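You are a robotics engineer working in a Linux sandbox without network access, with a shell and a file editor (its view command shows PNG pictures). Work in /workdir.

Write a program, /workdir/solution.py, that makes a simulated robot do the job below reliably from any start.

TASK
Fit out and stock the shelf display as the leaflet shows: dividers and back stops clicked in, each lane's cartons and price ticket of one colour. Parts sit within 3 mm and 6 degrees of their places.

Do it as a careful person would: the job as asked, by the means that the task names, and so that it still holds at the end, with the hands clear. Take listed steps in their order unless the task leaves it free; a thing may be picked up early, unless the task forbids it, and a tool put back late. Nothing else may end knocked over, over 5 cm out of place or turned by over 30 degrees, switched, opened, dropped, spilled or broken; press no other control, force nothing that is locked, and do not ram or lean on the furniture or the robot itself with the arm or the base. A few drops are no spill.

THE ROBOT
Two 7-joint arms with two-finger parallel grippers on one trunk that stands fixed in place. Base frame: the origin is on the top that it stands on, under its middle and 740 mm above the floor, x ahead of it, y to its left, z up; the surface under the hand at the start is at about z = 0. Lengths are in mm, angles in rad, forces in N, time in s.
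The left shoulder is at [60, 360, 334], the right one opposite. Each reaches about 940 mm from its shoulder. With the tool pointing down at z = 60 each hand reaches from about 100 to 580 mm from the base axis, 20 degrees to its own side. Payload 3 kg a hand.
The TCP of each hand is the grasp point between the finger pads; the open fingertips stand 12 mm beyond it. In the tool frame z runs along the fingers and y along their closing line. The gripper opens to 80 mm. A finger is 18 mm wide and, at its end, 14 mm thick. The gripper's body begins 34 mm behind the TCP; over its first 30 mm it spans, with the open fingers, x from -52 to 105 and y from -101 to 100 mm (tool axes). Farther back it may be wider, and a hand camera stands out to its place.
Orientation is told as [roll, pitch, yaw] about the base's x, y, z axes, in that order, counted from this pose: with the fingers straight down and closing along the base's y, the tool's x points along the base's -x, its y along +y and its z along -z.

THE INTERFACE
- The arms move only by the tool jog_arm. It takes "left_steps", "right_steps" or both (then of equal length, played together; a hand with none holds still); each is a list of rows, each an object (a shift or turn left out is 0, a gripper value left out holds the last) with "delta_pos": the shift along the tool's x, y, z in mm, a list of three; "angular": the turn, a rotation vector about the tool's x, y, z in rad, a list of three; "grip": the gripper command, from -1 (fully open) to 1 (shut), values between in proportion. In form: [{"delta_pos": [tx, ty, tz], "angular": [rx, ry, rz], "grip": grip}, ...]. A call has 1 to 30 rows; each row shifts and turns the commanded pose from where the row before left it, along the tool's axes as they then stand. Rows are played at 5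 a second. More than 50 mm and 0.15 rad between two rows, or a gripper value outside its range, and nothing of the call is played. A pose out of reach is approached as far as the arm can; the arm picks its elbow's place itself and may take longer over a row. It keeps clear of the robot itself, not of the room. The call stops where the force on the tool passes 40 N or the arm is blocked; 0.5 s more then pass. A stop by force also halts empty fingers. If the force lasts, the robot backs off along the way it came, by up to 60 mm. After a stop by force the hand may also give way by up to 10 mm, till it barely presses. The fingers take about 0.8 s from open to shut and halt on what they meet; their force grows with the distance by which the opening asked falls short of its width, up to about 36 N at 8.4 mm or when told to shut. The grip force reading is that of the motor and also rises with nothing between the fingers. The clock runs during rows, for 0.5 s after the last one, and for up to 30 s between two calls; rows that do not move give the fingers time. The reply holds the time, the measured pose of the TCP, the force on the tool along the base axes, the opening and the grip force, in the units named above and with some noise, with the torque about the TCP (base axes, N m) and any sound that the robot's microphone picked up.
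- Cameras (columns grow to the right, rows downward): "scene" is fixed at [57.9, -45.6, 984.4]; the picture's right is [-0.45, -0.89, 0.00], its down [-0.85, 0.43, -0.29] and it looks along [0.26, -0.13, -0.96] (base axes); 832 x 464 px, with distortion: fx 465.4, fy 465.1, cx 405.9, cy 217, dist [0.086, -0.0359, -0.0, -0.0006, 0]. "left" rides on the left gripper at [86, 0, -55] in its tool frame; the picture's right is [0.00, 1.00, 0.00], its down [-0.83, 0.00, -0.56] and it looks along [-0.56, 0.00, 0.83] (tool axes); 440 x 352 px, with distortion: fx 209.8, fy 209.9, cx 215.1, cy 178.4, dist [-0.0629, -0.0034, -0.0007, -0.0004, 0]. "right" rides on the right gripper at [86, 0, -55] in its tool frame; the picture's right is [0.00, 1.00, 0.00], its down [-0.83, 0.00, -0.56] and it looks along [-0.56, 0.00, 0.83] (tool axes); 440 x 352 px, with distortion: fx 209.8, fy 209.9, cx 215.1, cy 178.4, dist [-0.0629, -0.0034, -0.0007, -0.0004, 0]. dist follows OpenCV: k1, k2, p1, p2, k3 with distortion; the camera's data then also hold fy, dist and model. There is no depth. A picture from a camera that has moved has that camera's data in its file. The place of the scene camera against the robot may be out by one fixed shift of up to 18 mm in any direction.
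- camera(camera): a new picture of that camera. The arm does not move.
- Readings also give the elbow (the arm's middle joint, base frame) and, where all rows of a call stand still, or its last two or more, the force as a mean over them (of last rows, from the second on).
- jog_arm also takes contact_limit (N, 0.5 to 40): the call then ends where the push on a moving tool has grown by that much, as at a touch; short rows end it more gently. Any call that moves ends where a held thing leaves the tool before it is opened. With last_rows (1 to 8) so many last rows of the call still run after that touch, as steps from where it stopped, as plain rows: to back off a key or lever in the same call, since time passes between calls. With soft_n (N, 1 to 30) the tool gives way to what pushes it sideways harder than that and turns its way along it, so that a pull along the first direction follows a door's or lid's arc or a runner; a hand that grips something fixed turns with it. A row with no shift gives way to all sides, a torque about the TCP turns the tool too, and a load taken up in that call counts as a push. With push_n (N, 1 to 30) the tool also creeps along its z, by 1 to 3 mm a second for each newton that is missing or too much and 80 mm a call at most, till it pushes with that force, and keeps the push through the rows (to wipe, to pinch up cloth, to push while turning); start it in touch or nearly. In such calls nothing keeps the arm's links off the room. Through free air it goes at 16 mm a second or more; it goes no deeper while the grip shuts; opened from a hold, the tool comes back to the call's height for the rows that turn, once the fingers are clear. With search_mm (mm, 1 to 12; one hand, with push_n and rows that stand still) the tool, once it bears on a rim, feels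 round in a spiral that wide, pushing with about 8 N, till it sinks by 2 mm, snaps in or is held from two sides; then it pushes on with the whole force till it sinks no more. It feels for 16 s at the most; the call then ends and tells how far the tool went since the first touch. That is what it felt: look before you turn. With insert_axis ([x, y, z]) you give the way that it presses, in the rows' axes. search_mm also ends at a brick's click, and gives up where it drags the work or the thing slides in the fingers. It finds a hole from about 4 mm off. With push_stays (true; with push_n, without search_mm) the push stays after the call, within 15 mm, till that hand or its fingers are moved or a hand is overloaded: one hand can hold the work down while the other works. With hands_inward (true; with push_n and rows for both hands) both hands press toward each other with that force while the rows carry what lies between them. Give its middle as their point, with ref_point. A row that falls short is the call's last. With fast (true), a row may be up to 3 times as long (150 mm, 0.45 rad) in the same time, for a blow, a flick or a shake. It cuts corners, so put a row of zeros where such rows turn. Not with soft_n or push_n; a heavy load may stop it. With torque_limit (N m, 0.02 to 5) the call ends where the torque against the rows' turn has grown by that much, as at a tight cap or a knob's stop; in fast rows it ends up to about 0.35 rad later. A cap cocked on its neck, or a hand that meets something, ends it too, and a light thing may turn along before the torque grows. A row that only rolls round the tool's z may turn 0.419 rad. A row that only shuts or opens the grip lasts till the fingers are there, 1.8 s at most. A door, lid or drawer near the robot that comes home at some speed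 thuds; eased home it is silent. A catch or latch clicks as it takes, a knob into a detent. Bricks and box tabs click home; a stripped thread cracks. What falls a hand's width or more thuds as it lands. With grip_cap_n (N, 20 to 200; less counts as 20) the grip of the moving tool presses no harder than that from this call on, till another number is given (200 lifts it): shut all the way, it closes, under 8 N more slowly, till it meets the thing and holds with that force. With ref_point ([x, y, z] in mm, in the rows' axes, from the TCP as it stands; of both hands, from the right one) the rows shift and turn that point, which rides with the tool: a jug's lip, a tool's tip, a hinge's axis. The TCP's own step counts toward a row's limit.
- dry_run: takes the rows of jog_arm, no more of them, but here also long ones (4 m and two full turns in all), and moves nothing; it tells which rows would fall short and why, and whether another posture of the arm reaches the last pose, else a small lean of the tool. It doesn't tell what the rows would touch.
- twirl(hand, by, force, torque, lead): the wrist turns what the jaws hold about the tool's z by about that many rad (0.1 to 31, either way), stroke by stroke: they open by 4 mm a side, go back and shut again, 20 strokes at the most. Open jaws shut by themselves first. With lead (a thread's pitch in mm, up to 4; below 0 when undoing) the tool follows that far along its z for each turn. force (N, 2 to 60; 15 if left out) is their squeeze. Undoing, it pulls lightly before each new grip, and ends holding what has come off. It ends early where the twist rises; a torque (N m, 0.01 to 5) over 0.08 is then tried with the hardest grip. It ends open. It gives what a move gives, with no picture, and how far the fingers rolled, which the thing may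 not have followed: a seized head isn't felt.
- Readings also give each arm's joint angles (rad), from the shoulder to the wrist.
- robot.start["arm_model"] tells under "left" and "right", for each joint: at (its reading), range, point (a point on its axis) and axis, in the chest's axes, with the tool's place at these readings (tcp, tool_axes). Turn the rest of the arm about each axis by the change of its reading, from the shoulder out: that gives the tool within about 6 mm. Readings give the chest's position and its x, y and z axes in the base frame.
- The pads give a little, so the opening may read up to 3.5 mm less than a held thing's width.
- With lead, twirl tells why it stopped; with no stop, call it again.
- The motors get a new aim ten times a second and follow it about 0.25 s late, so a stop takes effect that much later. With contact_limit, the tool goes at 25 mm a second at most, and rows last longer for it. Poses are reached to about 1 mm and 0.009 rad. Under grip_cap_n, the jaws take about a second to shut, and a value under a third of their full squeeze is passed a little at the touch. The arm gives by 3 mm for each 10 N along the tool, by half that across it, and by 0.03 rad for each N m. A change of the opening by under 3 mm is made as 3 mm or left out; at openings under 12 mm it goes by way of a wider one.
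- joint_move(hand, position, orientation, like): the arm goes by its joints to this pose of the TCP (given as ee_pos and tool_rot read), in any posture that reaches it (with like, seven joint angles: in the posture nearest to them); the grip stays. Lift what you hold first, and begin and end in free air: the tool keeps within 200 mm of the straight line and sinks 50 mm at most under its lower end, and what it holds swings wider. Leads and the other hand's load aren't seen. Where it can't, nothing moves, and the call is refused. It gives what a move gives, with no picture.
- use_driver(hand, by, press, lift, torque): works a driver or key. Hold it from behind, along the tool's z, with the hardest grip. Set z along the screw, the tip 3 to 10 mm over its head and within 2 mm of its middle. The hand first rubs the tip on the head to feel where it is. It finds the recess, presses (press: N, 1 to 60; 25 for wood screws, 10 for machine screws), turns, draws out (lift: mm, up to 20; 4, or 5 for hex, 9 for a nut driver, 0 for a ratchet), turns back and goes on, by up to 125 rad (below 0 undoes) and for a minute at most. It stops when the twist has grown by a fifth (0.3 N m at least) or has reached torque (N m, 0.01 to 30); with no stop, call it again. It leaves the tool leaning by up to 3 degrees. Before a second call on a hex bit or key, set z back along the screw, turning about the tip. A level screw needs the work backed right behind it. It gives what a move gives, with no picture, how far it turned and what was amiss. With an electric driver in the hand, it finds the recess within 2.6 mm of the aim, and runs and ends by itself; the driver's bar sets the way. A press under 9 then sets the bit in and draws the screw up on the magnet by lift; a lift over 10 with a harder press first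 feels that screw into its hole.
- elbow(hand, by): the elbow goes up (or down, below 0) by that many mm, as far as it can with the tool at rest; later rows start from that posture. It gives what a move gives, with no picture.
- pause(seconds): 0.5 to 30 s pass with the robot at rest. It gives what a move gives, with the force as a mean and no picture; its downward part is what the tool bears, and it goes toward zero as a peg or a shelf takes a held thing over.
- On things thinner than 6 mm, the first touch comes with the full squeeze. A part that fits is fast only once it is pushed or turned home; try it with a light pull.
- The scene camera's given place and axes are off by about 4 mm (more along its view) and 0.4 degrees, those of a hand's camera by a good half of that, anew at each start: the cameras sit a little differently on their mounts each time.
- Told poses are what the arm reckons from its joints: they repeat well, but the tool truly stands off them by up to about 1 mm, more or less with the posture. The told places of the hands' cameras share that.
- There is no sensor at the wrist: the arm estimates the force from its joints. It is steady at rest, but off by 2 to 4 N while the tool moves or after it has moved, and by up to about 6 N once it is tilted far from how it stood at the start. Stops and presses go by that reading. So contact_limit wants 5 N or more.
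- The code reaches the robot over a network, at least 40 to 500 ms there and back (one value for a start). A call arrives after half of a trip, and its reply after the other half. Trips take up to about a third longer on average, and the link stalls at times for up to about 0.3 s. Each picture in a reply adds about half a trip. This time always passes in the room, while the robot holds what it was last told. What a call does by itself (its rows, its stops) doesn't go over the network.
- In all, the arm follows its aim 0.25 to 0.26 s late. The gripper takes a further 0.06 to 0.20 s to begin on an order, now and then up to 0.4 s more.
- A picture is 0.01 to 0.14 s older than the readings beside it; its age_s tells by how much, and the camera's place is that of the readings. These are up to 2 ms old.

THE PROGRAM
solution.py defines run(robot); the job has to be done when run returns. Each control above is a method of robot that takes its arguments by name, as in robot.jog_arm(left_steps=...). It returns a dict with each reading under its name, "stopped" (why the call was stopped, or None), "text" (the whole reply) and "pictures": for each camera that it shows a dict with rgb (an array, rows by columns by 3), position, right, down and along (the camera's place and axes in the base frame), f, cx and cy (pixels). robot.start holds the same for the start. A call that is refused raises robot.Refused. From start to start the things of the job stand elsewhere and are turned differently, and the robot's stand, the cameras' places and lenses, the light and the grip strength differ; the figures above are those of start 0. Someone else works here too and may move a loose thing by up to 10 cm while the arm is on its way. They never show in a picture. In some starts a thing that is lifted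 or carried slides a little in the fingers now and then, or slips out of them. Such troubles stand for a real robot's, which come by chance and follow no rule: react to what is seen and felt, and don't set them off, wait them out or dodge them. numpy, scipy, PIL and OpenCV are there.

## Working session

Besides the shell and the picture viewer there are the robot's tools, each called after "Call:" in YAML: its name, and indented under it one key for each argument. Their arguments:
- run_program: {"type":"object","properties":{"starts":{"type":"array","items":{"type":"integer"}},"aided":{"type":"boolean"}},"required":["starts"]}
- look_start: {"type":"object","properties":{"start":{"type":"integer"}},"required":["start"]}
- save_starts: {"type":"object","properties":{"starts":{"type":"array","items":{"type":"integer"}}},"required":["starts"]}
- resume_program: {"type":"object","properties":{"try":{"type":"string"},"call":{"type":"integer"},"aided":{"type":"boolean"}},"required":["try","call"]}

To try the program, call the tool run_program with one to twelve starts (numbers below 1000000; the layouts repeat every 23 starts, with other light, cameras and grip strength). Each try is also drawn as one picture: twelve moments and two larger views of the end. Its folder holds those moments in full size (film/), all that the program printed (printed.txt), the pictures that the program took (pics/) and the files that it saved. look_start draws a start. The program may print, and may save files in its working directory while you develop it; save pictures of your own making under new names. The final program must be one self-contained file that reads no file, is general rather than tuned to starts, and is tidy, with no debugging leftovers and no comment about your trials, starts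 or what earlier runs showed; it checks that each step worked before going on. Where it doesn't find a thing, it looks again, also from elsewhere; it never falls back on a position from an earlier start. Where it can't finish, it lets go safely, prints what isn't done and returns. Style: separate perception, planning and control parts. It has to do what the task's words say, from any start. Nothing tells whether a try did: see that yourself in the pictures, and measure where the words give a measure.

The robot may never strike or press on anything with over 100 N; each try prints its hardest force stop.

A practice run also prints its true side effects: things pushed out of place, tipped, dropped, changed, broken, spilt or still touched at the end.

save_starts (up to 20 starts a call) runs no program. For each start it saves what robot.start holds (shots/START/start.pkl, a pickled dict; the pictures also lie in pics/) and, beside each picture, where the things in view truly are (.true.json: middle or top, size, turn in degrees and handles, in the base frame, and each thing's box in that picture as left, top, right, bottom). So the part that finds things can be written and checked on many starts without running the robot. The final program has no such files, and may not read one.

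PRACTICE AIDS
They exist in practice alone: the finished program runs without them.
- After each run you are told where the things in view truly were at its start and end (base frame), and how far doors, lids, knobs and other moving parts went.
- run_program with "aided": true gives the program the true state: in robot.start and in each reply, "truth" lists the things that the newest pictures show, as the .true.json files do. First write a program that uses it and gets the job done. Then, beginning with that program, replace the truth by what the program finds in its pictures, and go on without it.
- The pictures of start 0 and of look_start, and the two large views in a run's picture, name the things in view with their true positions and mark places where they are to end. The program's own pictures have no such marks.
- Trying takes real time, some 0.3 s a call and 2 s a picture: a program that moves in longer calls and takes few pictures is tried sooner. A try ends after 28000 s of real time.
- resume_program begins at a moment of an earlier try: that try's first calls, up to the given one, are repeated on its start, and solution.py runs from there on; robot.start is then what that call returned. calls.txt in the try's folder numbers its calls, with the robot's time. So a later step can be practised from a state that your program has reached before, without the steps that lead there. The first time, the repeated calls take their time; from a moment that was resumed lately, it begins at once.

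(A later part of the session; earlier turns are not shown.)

View /tmp/v.png

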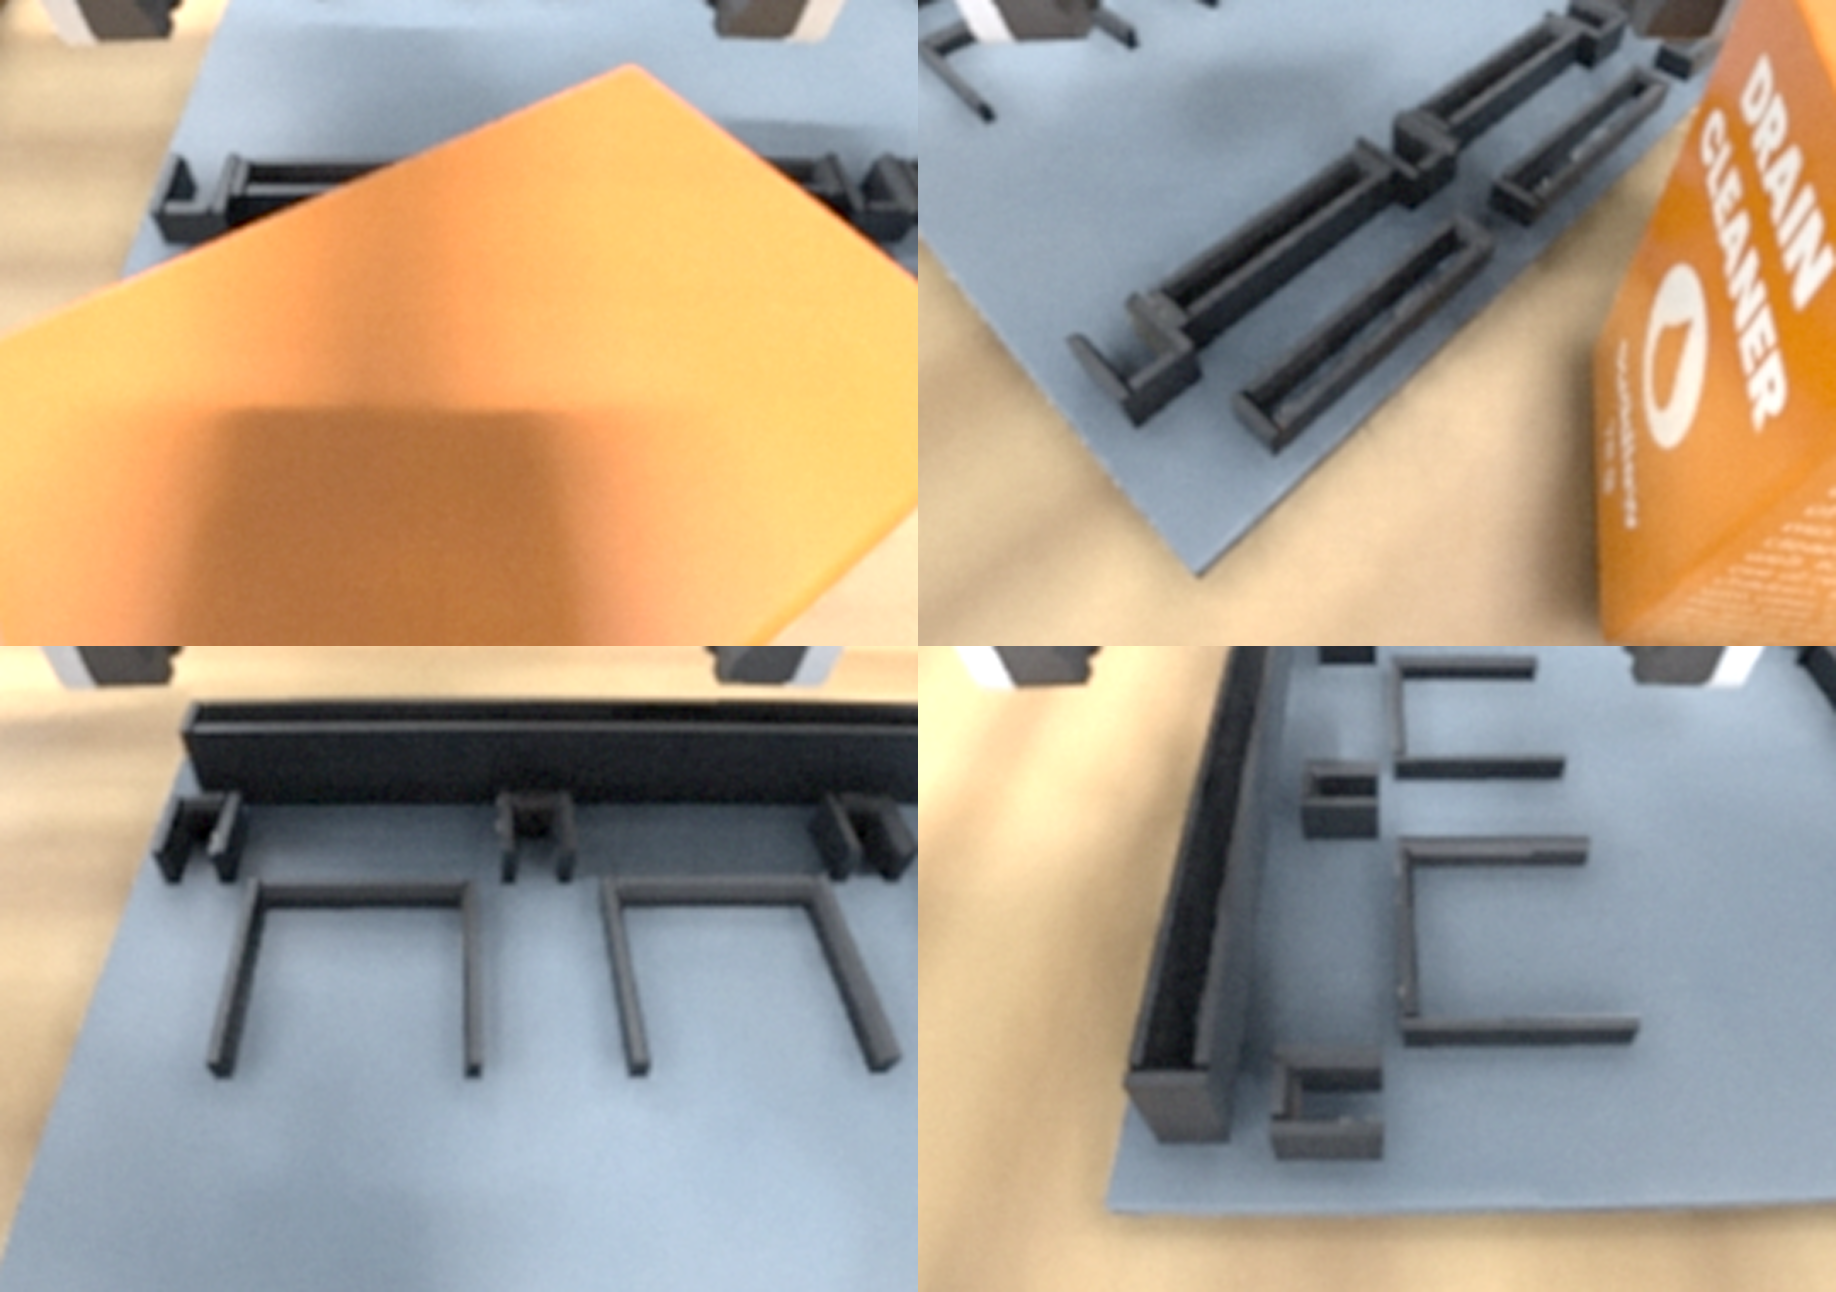

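```bash
cd /workdir; cat > dev/cam.py <<'E'
import numpy as np,cv2,pickle
class Cam:
    def __init__(s,d):
        s.p=np.array(d['position'],float); M=np.array([d['right'],d['down'],d['along']],float)
        U,_,V=np.linalg.svd(M); s.M=U@V
        s.fx=d['f'];s.fy=d.get('fy',d['f']);s.cx=d['cx'];s.cy=d['cy'];s.k=np.array(d['dist'],float);s.rgb=d['rgb']
    def proj(s,P):
        c=(np.asarray(P,float)-s.p)@s.M.T; z=np.maximum(c[...,2],1e-3); x=c[...,0]/z;y=c[...,1]/z;r=np.minimum(x*x+y*y,2.6);k=s.k
        g=1+k[0]*r+k[1]*r*r+k[4]*r**3
        return np.stack([s.fx*(x*g+2*k[2]*x*y+k[3]*(r+2*x*x))+s.cx,s.fy*(y*g+k[2]*(r+2*y*y)+2*k[3]*x*y)+s.cy],-1)
    def ray(s,uv):
        uv=np.asarray(uv,float);K=np.array([[s.fx,0,s.cx],[0,s.fy,s.cy],[0,0,1]])
        n=cv2.undistortPointsIter(uv.reshape(-1,1,2),K,s.k,None,None,(3,30,1e-8)).reshape(uv.shape)
        d=np.concatenate([n,np.ones(n.shape[:-1]+(1,))],-1)@s.M; return d/np.linalg.norm(d,axis=-1,keepdims=True)
    def hit(s,uv,z):
        d=s.ray(uv); return s.p+d*((z-s.p[2])/d[...,2:3])
    def sample(s,P):
        uv=s.proj(P).astype(np.float32); return cv2.remap(s.rgb,uv[...,0],uv[...,1],cv2.INTER_CUBIC)
def ortho(c,o,ex,ey,xr,yr,sc,grid=10,gain=1.6):
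    xs=np.arange(xr[0],xr[1],1/sc);ys=np.arange(yr[1],yr[0],-1/sc);X,Y=np.meshgrid(xs,ys)
    im=c.sample(np.array(o)+X[...,None]*np.array(ex)+Y[...,None]*np.array(ey))
    im=(np.clip(im/255*gain,0,1)**.75*255).astype(np.uint8); ov=im.copy()
    if grid:
        for x in range(int(np.ceil(xr[0]/grid))*grid,int(xr[1]),grid):
            u=int(round((x-xr[0])*sc));cv2.line(ov,(u,0),(u,im.shape[0]),(255,0,0),1);cv2.putText(im,str(x),(u-8,10),0,.35,(255,255,0),1)
        for y in range(int(np.ceil(yr[0]/grid))*grid,int(yr[1]),grid):
            v=int(round((yr[1]-y)*sc));cv2.line(ov,(0,v),(im.shape[1],v),(255,0,0),1);cv2.putText(im,str(y),(0,v+3),0,.35,(255,255,0),1)
        im=(im*.75+ov*.25).astype(np.uint8)
    return im
E
python3 - <<'E'
import sys;sys.path.insert(0,'/workdir/dev')
from cam import *
S=pickle.load(open('runs/006_start22/shots.pkl','rb'))
o=[305,-40,5];ex=[0,-1,0];ey=[1,0,0]
a=ortho(Cam(S[10]),o,ex,ey,(-120,40),(-105,-45),9)
b=ortho(Cam(S[15]),o,ex,ey,(-120,40),(10,105),9)
cv2.imwrite('/tmp/v.png',np.vstack([b,a])[:,:,::-1])
E
```

```text
(no output)
```

View /tmp/v.png

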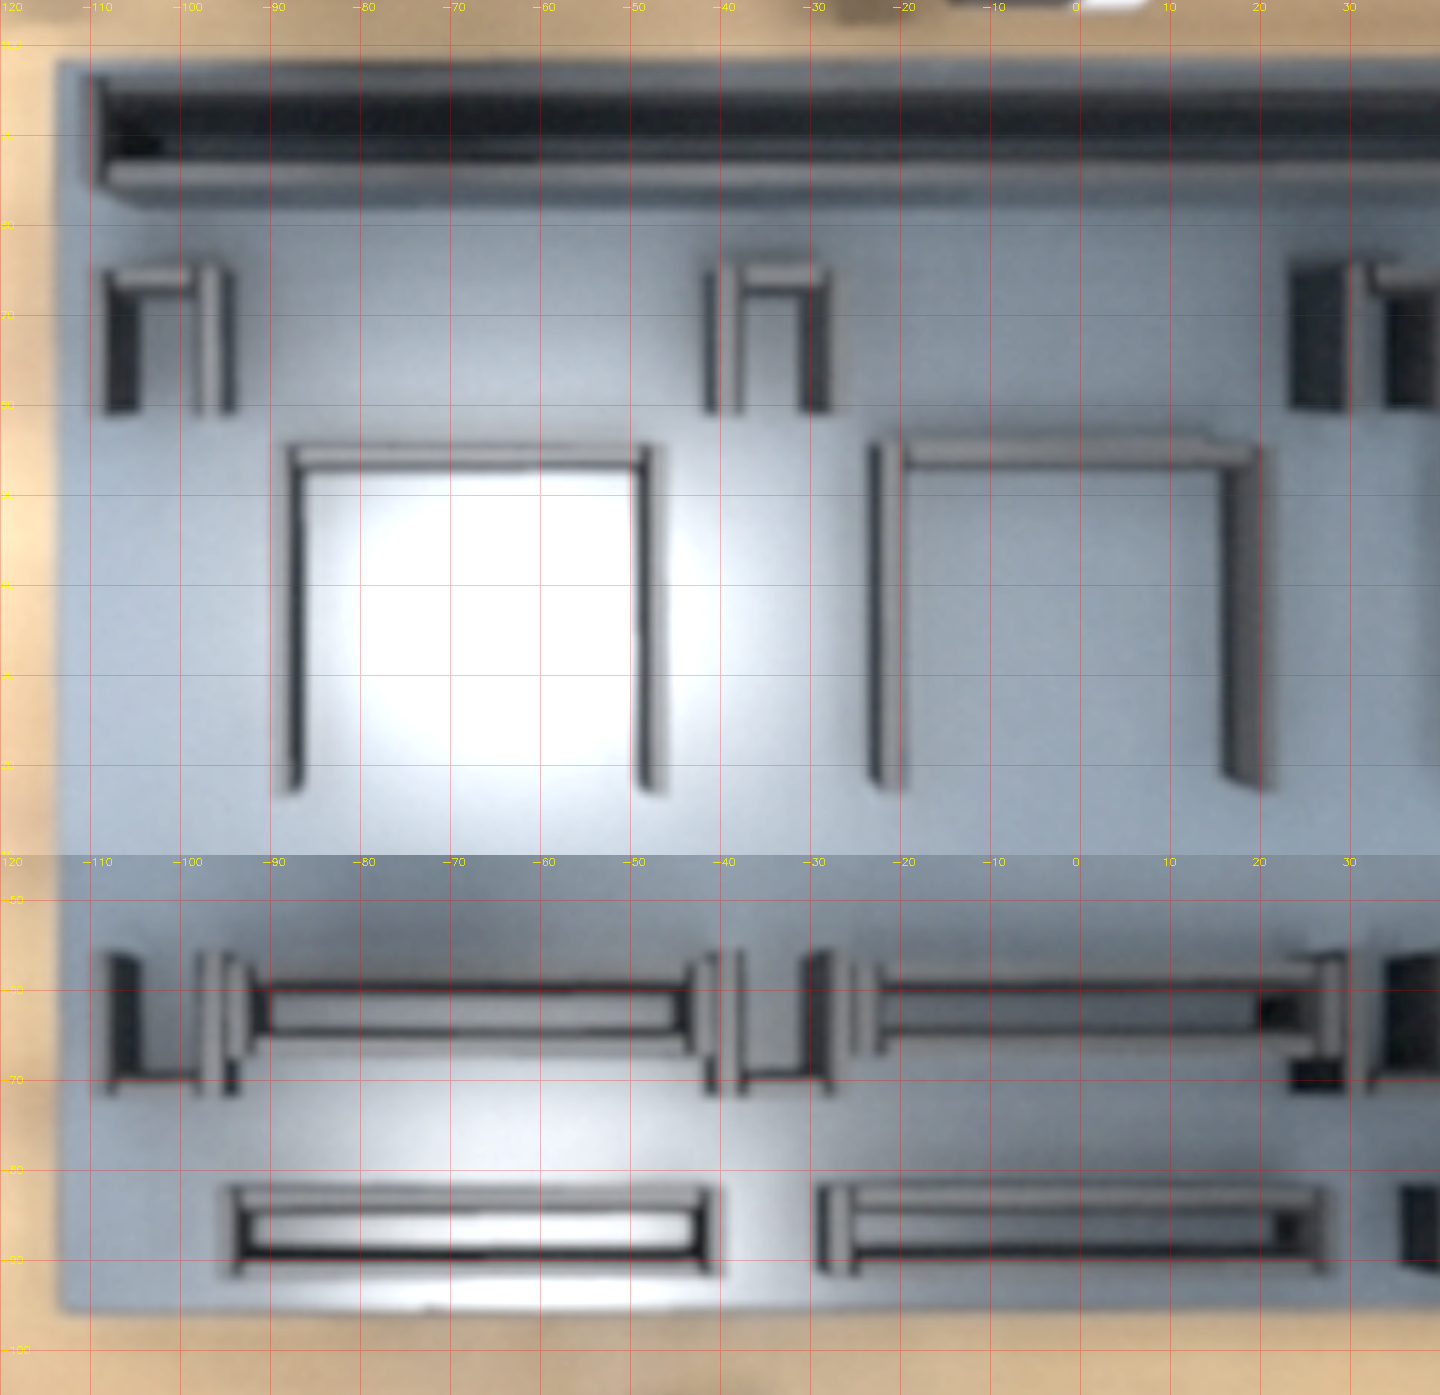

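```bash
cd /workdir; python3 - <<'E'
import sys;sys.path.insert(0,'/workdir/dev')
from cam import *
ims=[]
for s in (0,2,4,8,10,12,14,15,20,21,22,16):
    d=pickle.load(open(f'shots/{s}/start.pkl','rb'))
    im=ortho(Cam(d['pictures']['scene']),[0,0,0],[0,-1,0],[1,0,0],(-600,1000),(-150,900),.4,grid=100,gain=1.2)
    cv2.putText(im,str(s),(30,50),0,1,(255,255,255),2); ims.append(im)
cv2.imwrite('/tmp/v.png',np.vstack([np.hstack(ims[i:i+3]) for i in range(0,12,3)])[:,:,::-1])
E
```

```text
(no output)
```

View /tmp/v.png

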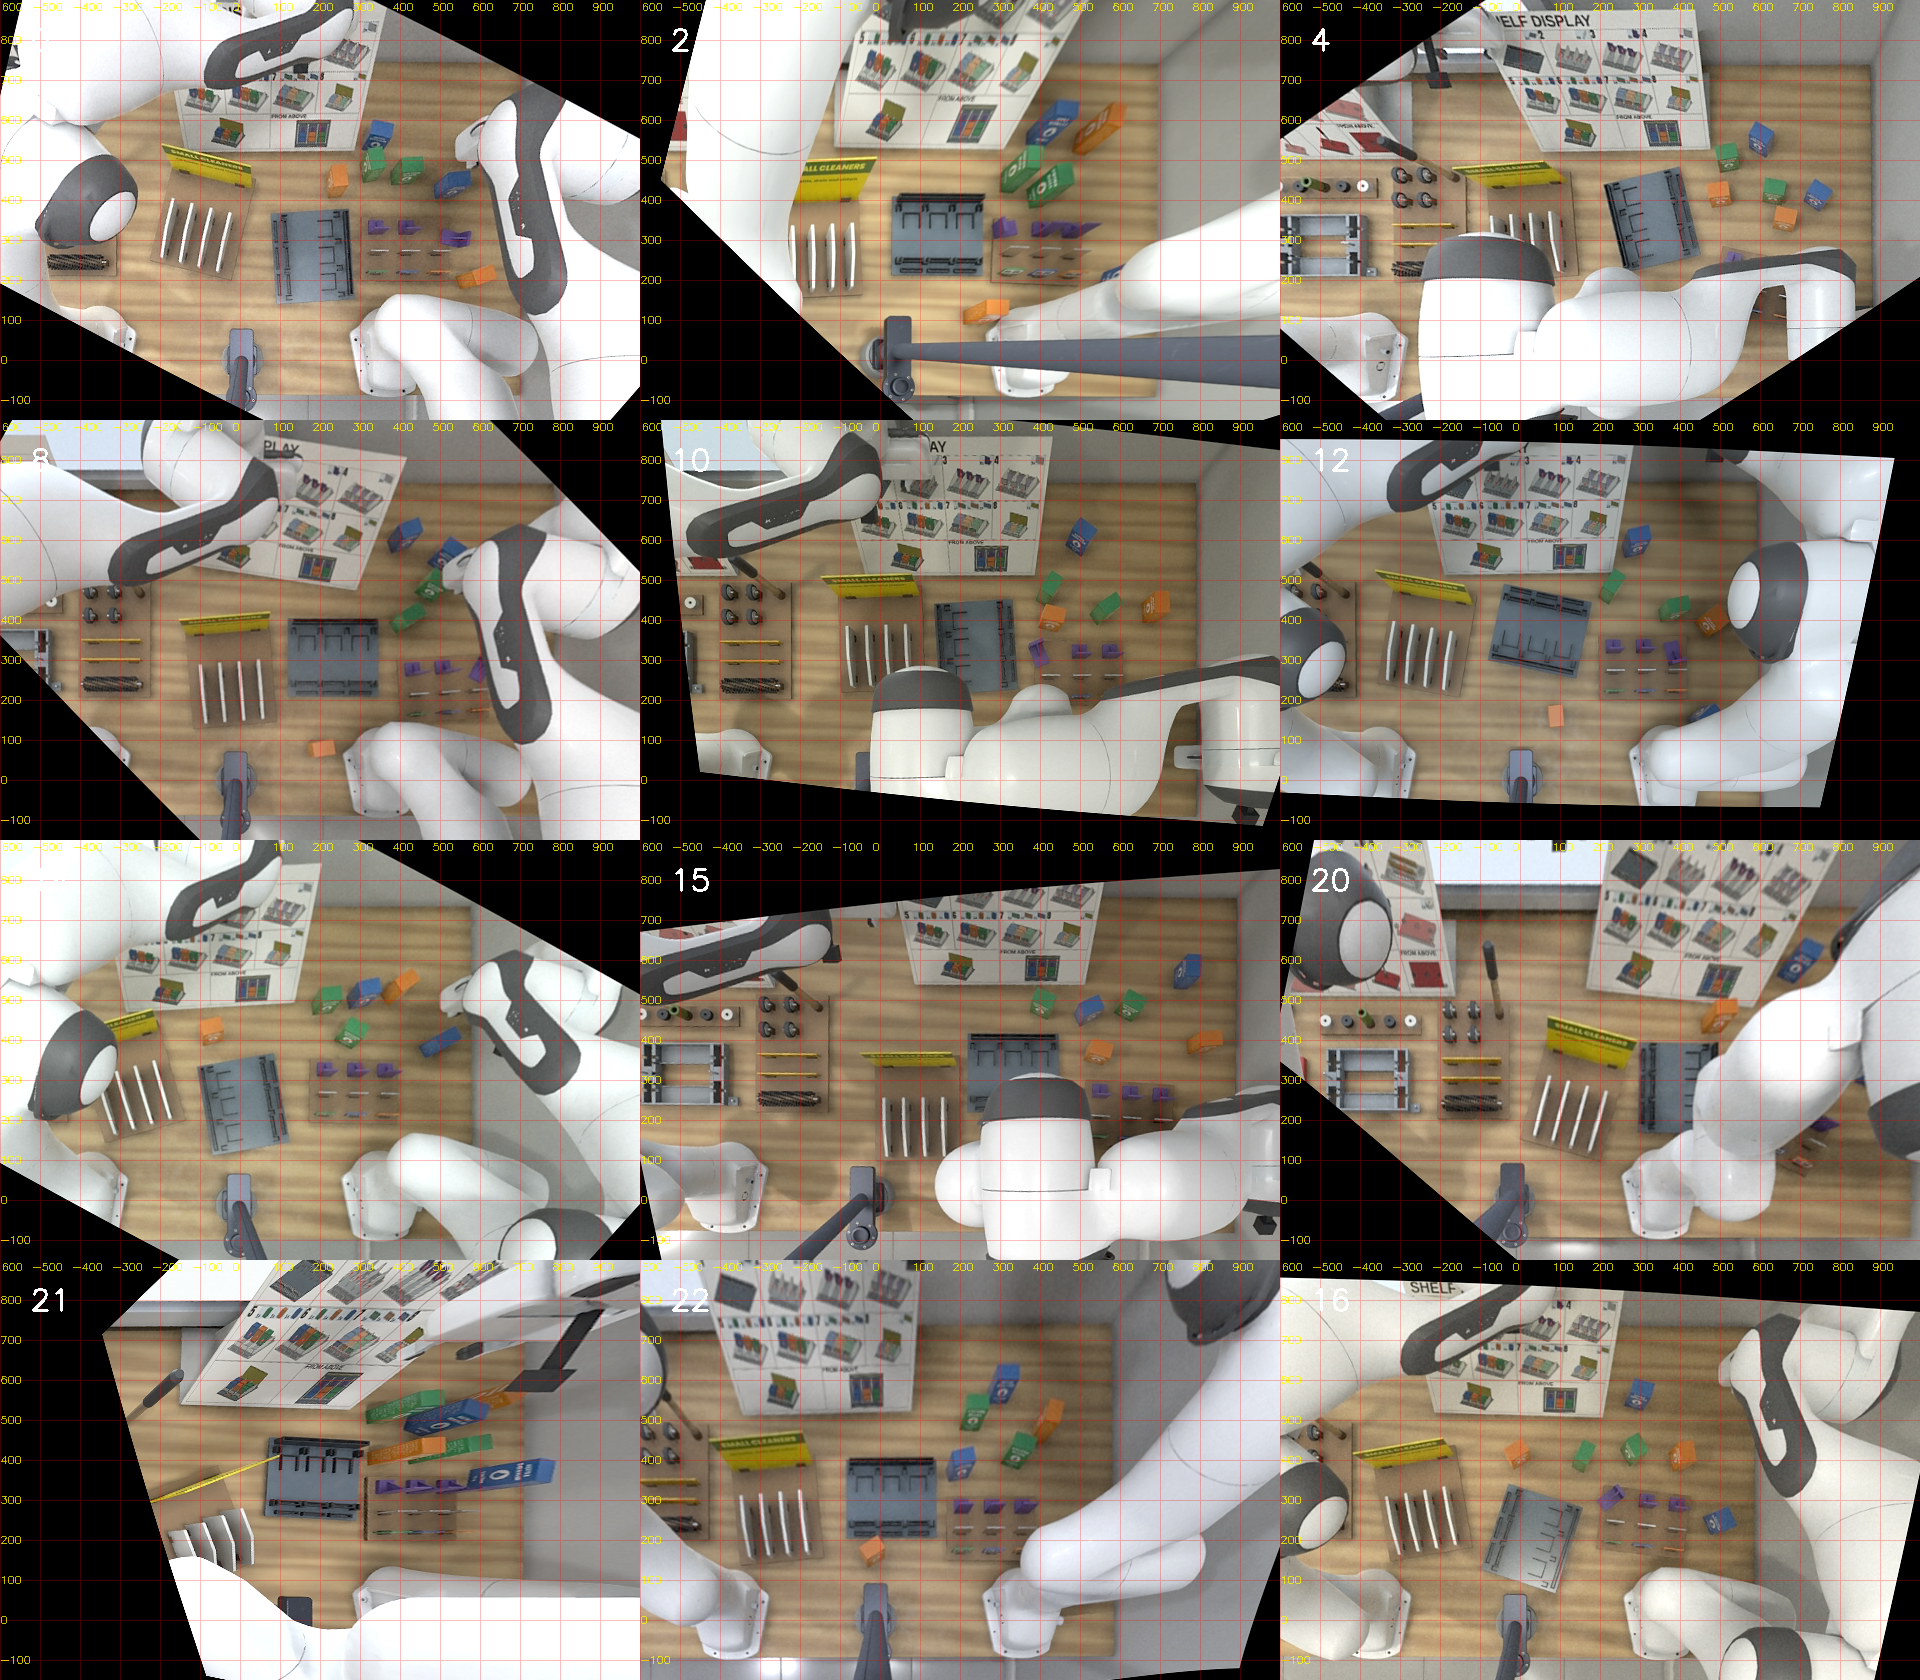

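```bash
mkdir -p /workdir/src; cd /workdir; cat > src/a_geometry.py <<'E'
import itertools
from dataclasses import dataclass, field

import cv2
import numpy as np
from scipy.spatial.transform import Rotation

# =============================================================================
# GEOMETRY  (mm, rad; a pose is a 4 x 4 matrix)
# =============================================================================

X, Y, Z = np.eye(3)
TOOL_DOWN = np.diag([-1.0, 1.0, -1.0])


def _plane_turn(angle, i, j):
    angle = np.asarray(angle, float)
    turn = np.zeros(angle.shape + (3, 3))
    turn[..., i, i] = turn[..., j, j] = np.cos(angle)
    turn[..., j, i] = np.sin(angle)
    turn[..., i, j] = -np.sin(angle)
    turn[..., 3 - i - j, 3 - i - j] = 1.0
    return turn


def rot_x(angle):
    return _plane_turn(angle, 1, 2)


def rot_y(angle):
    return _plane_turn(angle, 2, 0)


def rot_z(angle):
    return _plane_turn(angle, 0, 1)


def rot_of(vector):
    return Rotation.from_rotvec(vector).as_matrix()


def rotvec_of(turn):
    return Rotation.from_matrix(turn).as_rotvec()


def pose(place=(0, 0, 0), turn=None):
    out = np.eye(4)
    out[:3, 3] = place
    if turn is not None:
        out[:3, :3] = turn
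    return out


def flat_pose(x, y, yaw, z=0.0):
    return pose((x, y, z), rot_z(yaw))


def inverse(a):
    return pose(-a[:3, :3].T @ a[:3, 3], a[:3, :3].T)


def shifted(a, shift):
    return pose(a[:3, 3] + shift, a[:3, :3])


def apply(a, points):
    return np.asarray(points, float) @ a[:3, :3].T + a[:3, 3]


def yaw_of(a):
    return np.arctan2(a[1, 0], a[0, 0])


def wrap(angle):
    return (angle + np.pi) % (2 * np.pi) - np.pi


def unit(vector):
    vector = np.asarray(vector, float)
    return vector / np.maximum(np.linalg.norm(vector, axis=-1, keepdims=True), 1e-12)


def apart(a, b):
    """Distance and angle between two poses."""
    return np.linalg.norm(a[:3, 3] - b[:3, 3]), np.linalg.norm(rotvec_of(a[:3, :3].T @ b[:3, :3]))


def between(a, b, share):
    turn = a[:3, :3] @ rot_of(share * rotvec_of(a[:3, :3].T @ b[:3, :3]))
    return pose(a[:3, 3] + share * (b[:3, 3] - a[:3, 3]), turn)


CORNER_SIGNS = np.array(list(itertools.product((-1.0, 1.0), repeat=3)))


class Boxes:
    """A set of oriented boxes."""

    def __init__(self, middle=(), half=(), axes=None):
        self.middle = np.array(middle, float).reshape(-1, 3)
        self.half = np.array(half, float).reshape(-1, 3)
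        self.axes = np.tile(np.eye(3), (len(self.middle), 1, 1)) if axes is None else np.array(axes, float)

    @staticmethod
    def spanning(*spans):
        """Boxes along the axes, each given as (x0, x1, y0, y1, z0, z1)."""
        spans = np.array(spans, float).reshape(-1, 3, 2)
        return Boxes(spans.mean(2), np.abs(spans[:, :, 1] - spans[:, :, 0]) / 2)

    @staticmethod
    def joined(sets):
        sets = [Boxes()] + list(sets)
        return Boxes(*(np.concatenate([getattr(s, key) for s in sets]) for key in ("middle", "half", "axes")))

    def __len__(self):
        return len(self.middle)

    def __add__(self, other):
        return Boxes.joined([self, other])

    def __getitem__(self, which):
        return Boxes(self.middle[which], self.half[which], self.axes[which].reshape(-1, 3, 3))

    def at(self, where):
        return Boxes(apply(where, self.middle), self.half, where[:3, :3] @ self.axes)

    def grown(self, by):
        return Boxes(self.middle, self.half + by, self.axes)

    def corners(self):
        return (self.middle[:, None] + np.einsum("kij,kcj->kci", self.axes, self.half[:, None] * CORNER_SIGNS))

    def distance(self, points):
        """Signed distance of each point from each box: shape (..., boxes)."""
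        points = np.asarray(points, float)
        local = points.reshape(-1, 3) @ self.axes.transpose(1, 2, 0).reshape(3, -1, order="F")
        local = local.reshape(-1, len(self), 3) - np.einsum("ki,kij->kj", self.middle, self.axes)
        beyond = np.abs(local) - self.half
        outside = np.sqrt((np.maximum(beyond, 0) ** 2).sum(-1))
        return (outside + np.minimum(beyond.max(-1), 0)).reshape(points.shape[:-1] + (len(self),))

    def gap(self, other):
        """Least gap between two sets along their separating axes; below 0 where they overlap."""
        if not len(self) or not len(other):
            return np.inf
        reach = other.distance(self.middle) - np.linalg.norm(self.half, axis=1)[:, None]
        i, j = np.nonzero(reach < 30.0)
        if not len(i):
            return reach.min()
        a, b = self.axes[i].transpose(0, 2, 1), other.axes[j].transpose(0, 2, 1)
        axes = np.concatenate([a, b, np.cross(a[:, :, None], b[:, None]).reshape(-1, 9, 3)], 1)
        length = np.linalg.norm(axes, axis=-1)
        axes = axes / np.maximum(length, 1e-6)[..., None]
        gaps = np.abs(axes @ (self.middle[i] - other.middle[j])[..., None])[..., 0]
        gaps -= (np.abs(axes @ self.axes[i]) * self.half[i][:, None]).sum(-1)
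        gaps -= (np.abs(axes @ other.axes[j]) * other.half[j][:, None]).sum(-1)
        return min(np.where(length > 1e-3, gaps, -np.inf).max(1).min(), 30.0)

    def blocks(self, eye, points, slack=0.5):
        """Which of the points are hidden from the eye by a box."""
        if not len(self) or not len(points):
            return np.zeros(len(points), bool)
        start = np.einsum("ki,kij->kj", eye - self.middle, self.axes)
        ray = np.einsum("ni,kij->nkj", points - eye, self.axes)
        ray = np.where(np.abs(ray) < 1e-9, 1e-9, ray)
        half = np.maximum(self.half - slack, 0.05)
        t0, t1 = (-half - start) / ray, (half - start) / ray
        enter, leave = np.minimum(t0, t1).max(-1), np.maximum(t0, t1).min(-1)
        return ((enter < leave) & (enter < 1) & (leave > 0)).any(1)
E
cat > src/b_robot.py <<'E'


# =============================================================================
# THE ROBOT'S BODY: kinematics and shape
# =============================================================================

HANDS = ("left", "right")
SHOULDER = {"left": np.array([60.0, 360.0, 334.0]), "right": np.array([60.0, -360.0, 334.0])}
JOINT_SIGN = {"left": np.array([-1.0, 1, -1, 1, -1, 1, -1]), "right": np.ones(7)}
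JOINT_LOW = np.array([-2.862, -1.728, -2.862, 0.105, -2.862, -0.576, -3.648])
JOINT_HIGH = np.array([2.862, 1.728, 2.862, 3.037, 2.862, 2.4, 2.077])
UPPER_ARM = np.array([82.5, 0.0, 316.0])
FOREARM = np.array([-82.5, 0.0, 384.0])
WRIST_TO_TCP = np.array([-88.0, 0.0, 207.0])
FULL_OPENING = 80.0
FINGER_REACH = 12.0

# Spheres (x, y, z, radius) that wrap each link, in the frames of link_frames().
LINK_SPHERES = [
    [(0, 0, -300, 76), (0, 0, -240, 66), (-70, 30, -290, 72), (-70, -30, -290, 72)],
    [(0, -74, 0, 58), (0, -30, -10, 60), (0, -30, -65, 58), (0, -8, -120, 58), (0, 0, -170, 58)],
    [(0, 74, 0, 58), (0, 30, 10, 60), (0, 30, 65, 58), (0, 8, 120, 58), (0, 0, 170, 58)],
    [(0, 0, 216, 58), (20, 10, 260, 58), (82, 60, 316, 54), (70, 20, 305, 56)],
    [(0, -20, 0, 56), (0, -60, 0, 54), (-45, -25, 35, 58), (-82, 0, 75, 58), (-82, 0, 120, 58)],
    [(0, 0, -220, 58), (0, 45, -180, 52), (0, 78, -135, 42), (0, 88, -95, 42), (0, 85, -50, 45), (0, 78, 0, 54)],
    [(0, 0, 0, 56), (-45, 0, 0, 54), (-88, 0, -42, 52), (-88, 0, 0, 50), (-88, 0, 40, 50)],
    [(0, 0, -130, 50), (0, 68, -125, 36), (0, -68, -125, 36)]
    + [(0, y, z, 38) for y in (-72, -24, 24, 72) for z in (-90, -60)]
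    + [(55, 0, -95, 25), (86, 0, -62, 26), (0, 40, -12, 26), (0, -40, -12, 26)],
]
SPHERE_LINK = np.concatenate([[link] * len(spheres) for link, spheres in enumerate(LINK_SPHERES)])
SPHERES = np.concatenate(LINK_SPHERES).astype(float)
HAND_LINK = 7
TRUNK = Boxes.spanning((-55, 35, -35, 35, 0, 1300), (-70, 80, -45, 45, 0, 110))


def link_frames(hand, joints):
    """(origin, axes) of the foot and the seven links, for one posture or an array of them."""
    q = np.asarray(joints, float) * JOINT_SIGN[hand]
    shoulder = np.broadcast_to(SHOULDER[hand], q.shape[:-1] + (3,))
    r1 = rot_z(q[..., 0])
    r2 = r1 @ rot_y(q[..., 1])
    r3 = r2 @ rot_z(q[..., 2])
    r4 = r3 @ rot_y(q[..., 3])
    r5 = r4 @ rot_z(q[..., 4])
    r6 = r5 @ rot_y(q[..., 5])
    elbow = shoulder + r3 @ UPPER_ARM
    wrist = elbow + r4 @ FOREARM
    return [(shoulder, rot_z(0 * q[..., 0])), (shoulder, r1), (shoulder, r2), (shoulder, r3), (elbow, r4),
            (wrist, r5), (wrist, r6), (wrist + r6 @ WRIST_TO_TCP, r6 @ rot_z(q[..., 6]))]


def tool_pose(hand, joints):
    return pose(*link_frames(hand, joints)[HAND_LINK])


def sphere_places(hand, joints, load=None):
    """Middles of the arm's spheres, followed by those of the load (given in the tool's frame)."""
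    frames = link_frames(hand, joints)
    local = [np.array(spheres, float)[:, :3] for spheres in LINK_SPHERES]
    if load is not None:
        local[HAND_LINK] = np.vstack([local[HAND_LINK], load[:, :3]])
    return np.concatenate([origin[..., None, :] + points @ np.swapaxes(axes, -1, -2)
                           for (origin, axes), points in zip(frames, local)], -2)


def postures(hand, tool, count=72, margin=0.06):
    """All postures that reach the tool pose, sampled along the last joint."""
    sign = JOINT_SIGN[hand]
    q7 = np.linspace(JOINT_LOW[6] + margin + 1e-6, JOINT_HIGH[6] - margin - 1e-6, count) * sign[6]
    r6 = tool[:3, :3] @ rot_z(-q7)
    wrist = tool[:3, 3] - SHOULDER[hand] - r6 @ WRIST_TO_TCP
    upper, fore = np.linalg.norm(UPPER_ARM), np.linalg.norm(FOREARM)
    cosine = ((wrist ** 2).sum(1) - upper ** 2 - fore ** 2) / (2 * upper * fore)
    q4 = np.arccos(np.clip(cosine, -1, 1)) + np.arcsin(UPPER_ARM[0] / upper) - np.arcsin(FOREARM[0] / fore)
    from_forearm = -(FOREARM + rot_y(-q4) @ UPPER_ARM)
    from_wrist = -np.einsum("nji,nj->ni", r6, wrist)
    ratio = from_forearm[:, 2] / np.hypot(from_wrist[:, 0], from_wrist[:, 2])
    possible = (cosine < 0.985) & (np.abs(ratio) < 1)
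    found = []
    for wrist_side in (1, -1):
        q6 = wrap(wrist_side * np.arccos(np.clip(ratio, -1, 1)) - np.arctan2(from_wrist[:, 0], from_wrist[:, 2]))
        turned = np.einsum("nij,nj->ni", rot_y(q6), from_wrist)
        q5 = wrap(np.arctan2(from_forearm[:, 1], from_forearm[:, 0]) - np.arctan2(turned[:, 1], turned[:, 0]))
        r3 = r6 @ rot_y(-q6) @ rot_z(-q5) @ rot_y(-q4)
        for side in (1, -1):
            q1 = np.arctan2(side * r3[:, 1, 2], side * r3[:, 0, 2])
            q2 = side * np.arccos(np.clip(r3[:, 2, 2], -1, 1))
            q3 = np.arctan2(side * r3[:, 2, 1], -side * r3[:, 2, 0])
            q = np.stack([q1, q2, q3, q4, q5, q6, q7], 1) * sign
            found.append(q[possible & (limit_margin(q) >= margin)])
    return np.vstack(found)


def limit_margin(joints):
    return np.minimum(joints - JOINT_LOW, JOINT_HIGH - joints).min(-1)


def jacobian(hand, joints):
    """Tool shift (in units of 300 mm) and turn for each joint's turn: shape (..., 6, 7)."""
    frames = link_frames(hand, joints)
    tcp = frames[HAND_LINK][0]
    columns = []
    for k, (origin, axes) in enumerate(frames[1:]):
        axis = axes[..., :, 1 if k % 2 else 2] * JOINT_SIGN[hand][k]
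        columns.append(np.concatenate([np.cross(axis, tcp - origin) / 300.0, axis], -1))
    return np.stack(columns, -1)


def follow(hand, joints, tool, rounds=6):
    """The postures that reach a nearby tool pose with the least change, and whether they do."""
    joints = np.array(joints, float)
    for _ in range(rounds + 1):
        place, axes = link_frames(hand, joints)[HAND_LINK]
        error = np.concatenate([(tool[:3, 3] - place) / 300.0,
                                rotvec_of(tool[:3, :3] @ np.swapaxes(axes, -1, -2))], -1)
        if np.abs(error).max() < 2e-4:
            break
        jac = jacobian(hand, joints)
        square = jac @ np.swapaxes(jac, -1, -2) + 1e-4 * np.eye(6)
        joints += np.clip((np.swapaxes(jac, -1, -2) @ np.linalg.solve(square, error[..., None]))[..., 0], -0.4, 0.4)
    return joints, np.abs(error).max(-1) < 2e-3
E
cat > dev/t1.py <<'E'
import sys,pickle
exec(open('/workdir/src/a_geometry.py').read()+open('/workdir/src/b_robot.py').read())
sys.path.insert(0,'/workdir/dev')
from cam import Cam
B=Boxes.spanning((0,10,0,20,0,30),(50,60,0,10,0,10)).at(flat_pose(5,5,.3))
print(B.distance(apply(flat_pose(5,5,.3),[[20,5,5],[5,5,5]])))
ims=[]
for s in (2,4,7,10):
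    d=pickle.load(open(f'/workdir/shots/{s}/start.pkl','rb')); c=Cam(d['pictures']['scene']); im=c.rgb.copy()
    for h in HANDS:
        q=np.array(d[h+'_joint angles']); P=sphere_places(h,q)
        T=tool_pose(h,q); Q=postures(h,T); assert np.abs(link_frames(h,Q)[7][0]-T[:3,3]).max()<1e-6
        q2,ok=follow(h,Q,shifted(T,[0,0,-30])); print(len(Q),ok.sum())
        for p,r in zip(P,SPHERES[:,3]):
            v=unit(p-c.p);a=unit(np.cross(v,X));b=np.cross(v,a);t=np.linspace(0,6.283,30)[:,None]
            if (p-c.p)@c.M[2]>100: cv2.polylines(im,[c.proj(p+r*(np.cos(t)*a+np.sin(t)*b)).astype(np.int32)],True,(255,0,0),1)
    for k in TRUNK.corners():
        for i,j in itertools.combinations(range(8),2):
            if bin(i^j).count('1')==1:
                pts=k[i]+np.linspace(0,1,30)[:,None]*(k[j]-k[i]); pts=pts[pts[:,2]<600]
                if len(pts): cv2.polylines(im,[c.proj(pts).astype(np.int32)],False,(0,255,0),1)
    ims.append(im)
cv2.imwrite('/tmp/v.png',np.vstack([np.hstack(ims[:2]),np.hstack(ims[2:])])[:,:,::-1])
E
python3 dev/t1.py
```

```text
[[10. 30.]
 [-5. 45.]]
24 24
34 34
26 26
35 35
22 22
40 40
23 23
41 41
```

View /tmp/v.png

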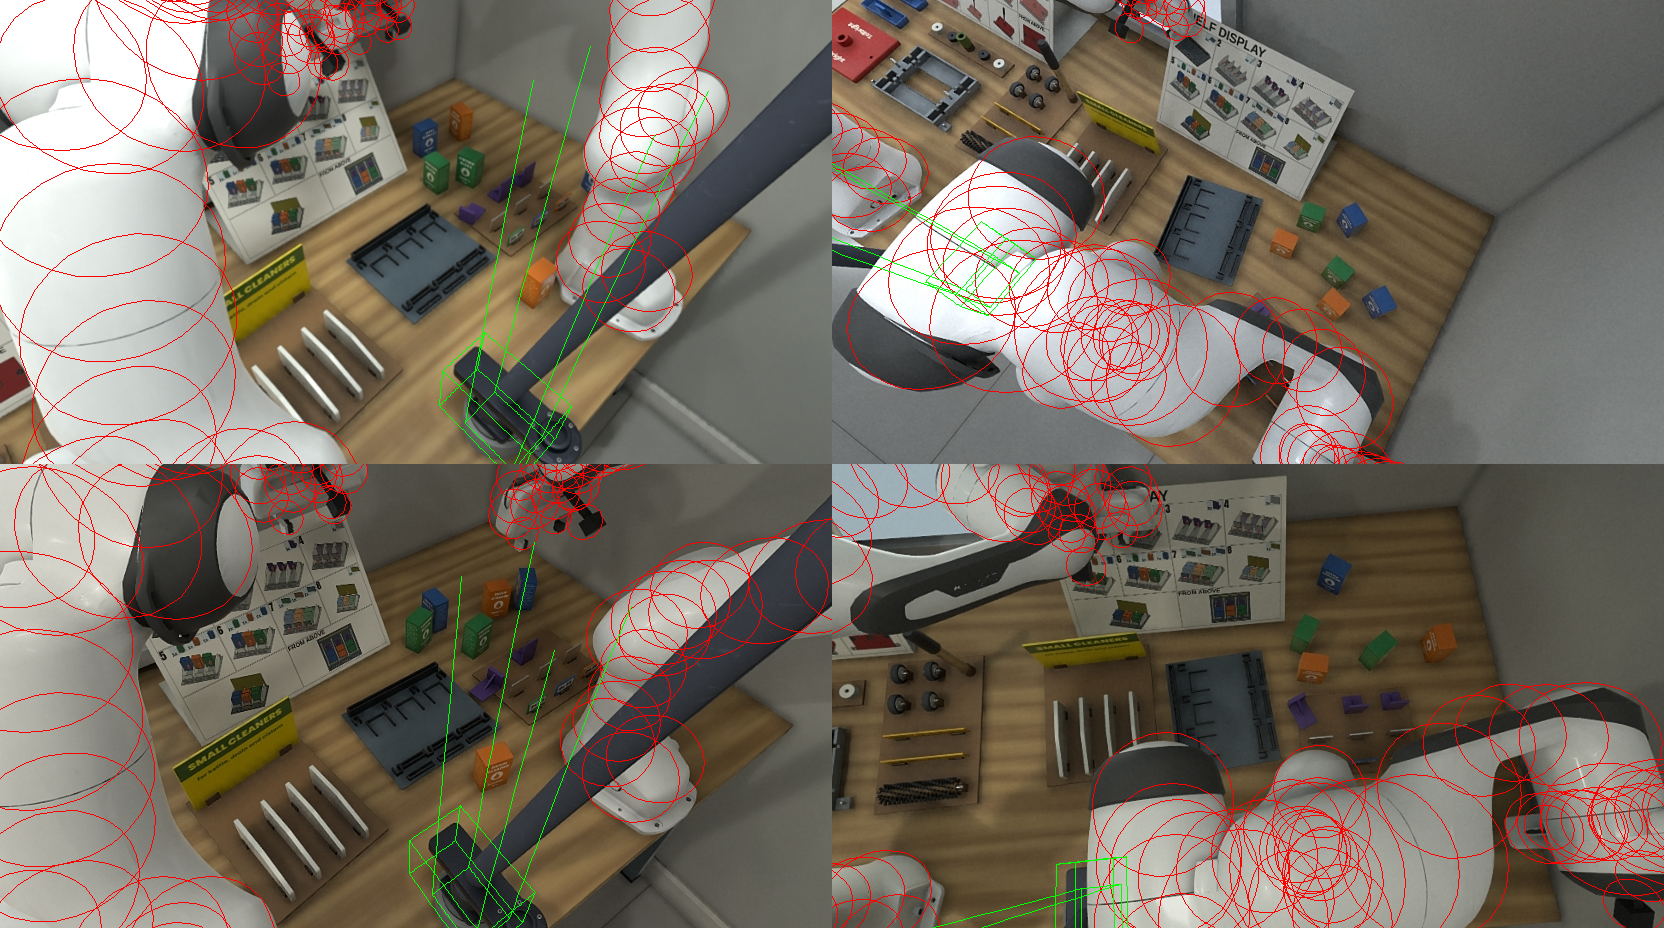

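```bash
cd /workdir; cat > dev/t2.py <<'E'
import sys,pickle
sys.path.insert(0,'/workdir/dev')
from cam import *
np.set_printoptions(precision=0,suppress=True)
def C(s): return Cam(pickle.load(open(f'/workdir/shots/{s}/start.pkl','rb'))['pictures']['scene'])
def ony(c,uv,y=0):
    d=c.ray(np.array(uv,float)); return c.p+d*((y-c.p[1])/d[:,1:2])
print(ony(C(2),[(510,390),(650,250),(820,90),(820,52),(820,130)]))
print(ony(C(7),[(480,405),(650,240),(820,85),(820,45),(820,128)]))
# leaflet corners in start 4 (top-left hidden), start 10
c=C(4); print(c.hit(np.array([[1158-832,120],[1300-832,199.]]),0))
d=c.ray(np.array([[1355-832,90.]])); 
for z in (100,120,140,160,180,200): print(z,c.hit(np.array([[1355-832,90.]]),z))
c=C(10); print(c.hit(np.array([[1076-832,632-464],[1284-832,621-464.]]),0))
for z in (100,120,140,160,180,200): print(z,c.hit(np.array([[1286-832,476-464.]]),z))
c=C(4); print('stick',c.hit(np.array([[1074-832,100.]]),8), [c.hit(np.array([[1042-832,42.]]),z) for z in (150,200,250)])
E
python3 dev/t2.py
```

```text
[[  -2.    0.  115.]
 [ -76.    0.  466.]
 [-111.    0.  623.]
 [-101.    0.  641.]
 [-121.    0.  603.]]
[[ -12.    0.  131.]
 [-108.    0.  558.]
 [-138.   -0.  687.]
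 [-130.    0.  702.]
 [-147.   -0.  671.]]
[[ 526.  -56.    0.]
 [ 533. -473.    0.]]
100 [[ 802. -452.  100.]]
120 [[ 787. -455.  120.]]
140 [[ 772. -458.  140.]]
160 [[ 757. -461.  160.]]
180 [[ 741. -463.  180.]]
200 [[ 726. -466.  200.]]
[[ 527.   42.    0.]
 [ 512. -385.    0.]]
100 [[ 783. -413.  100.]]
120 [[ 768. -409.  120.]]
140 [[ 753. -406.  140.]]
160 [[ 738. -402.  160.]]
180 [[ 724. -399.  180.]]
200 [[ 709. -395.  200.]]
stick [[453. 153.   8.]] [array([[483., 212., 150.]]), array([[461., 167., 200.]]), array([[438., 123., 250.]])]
```

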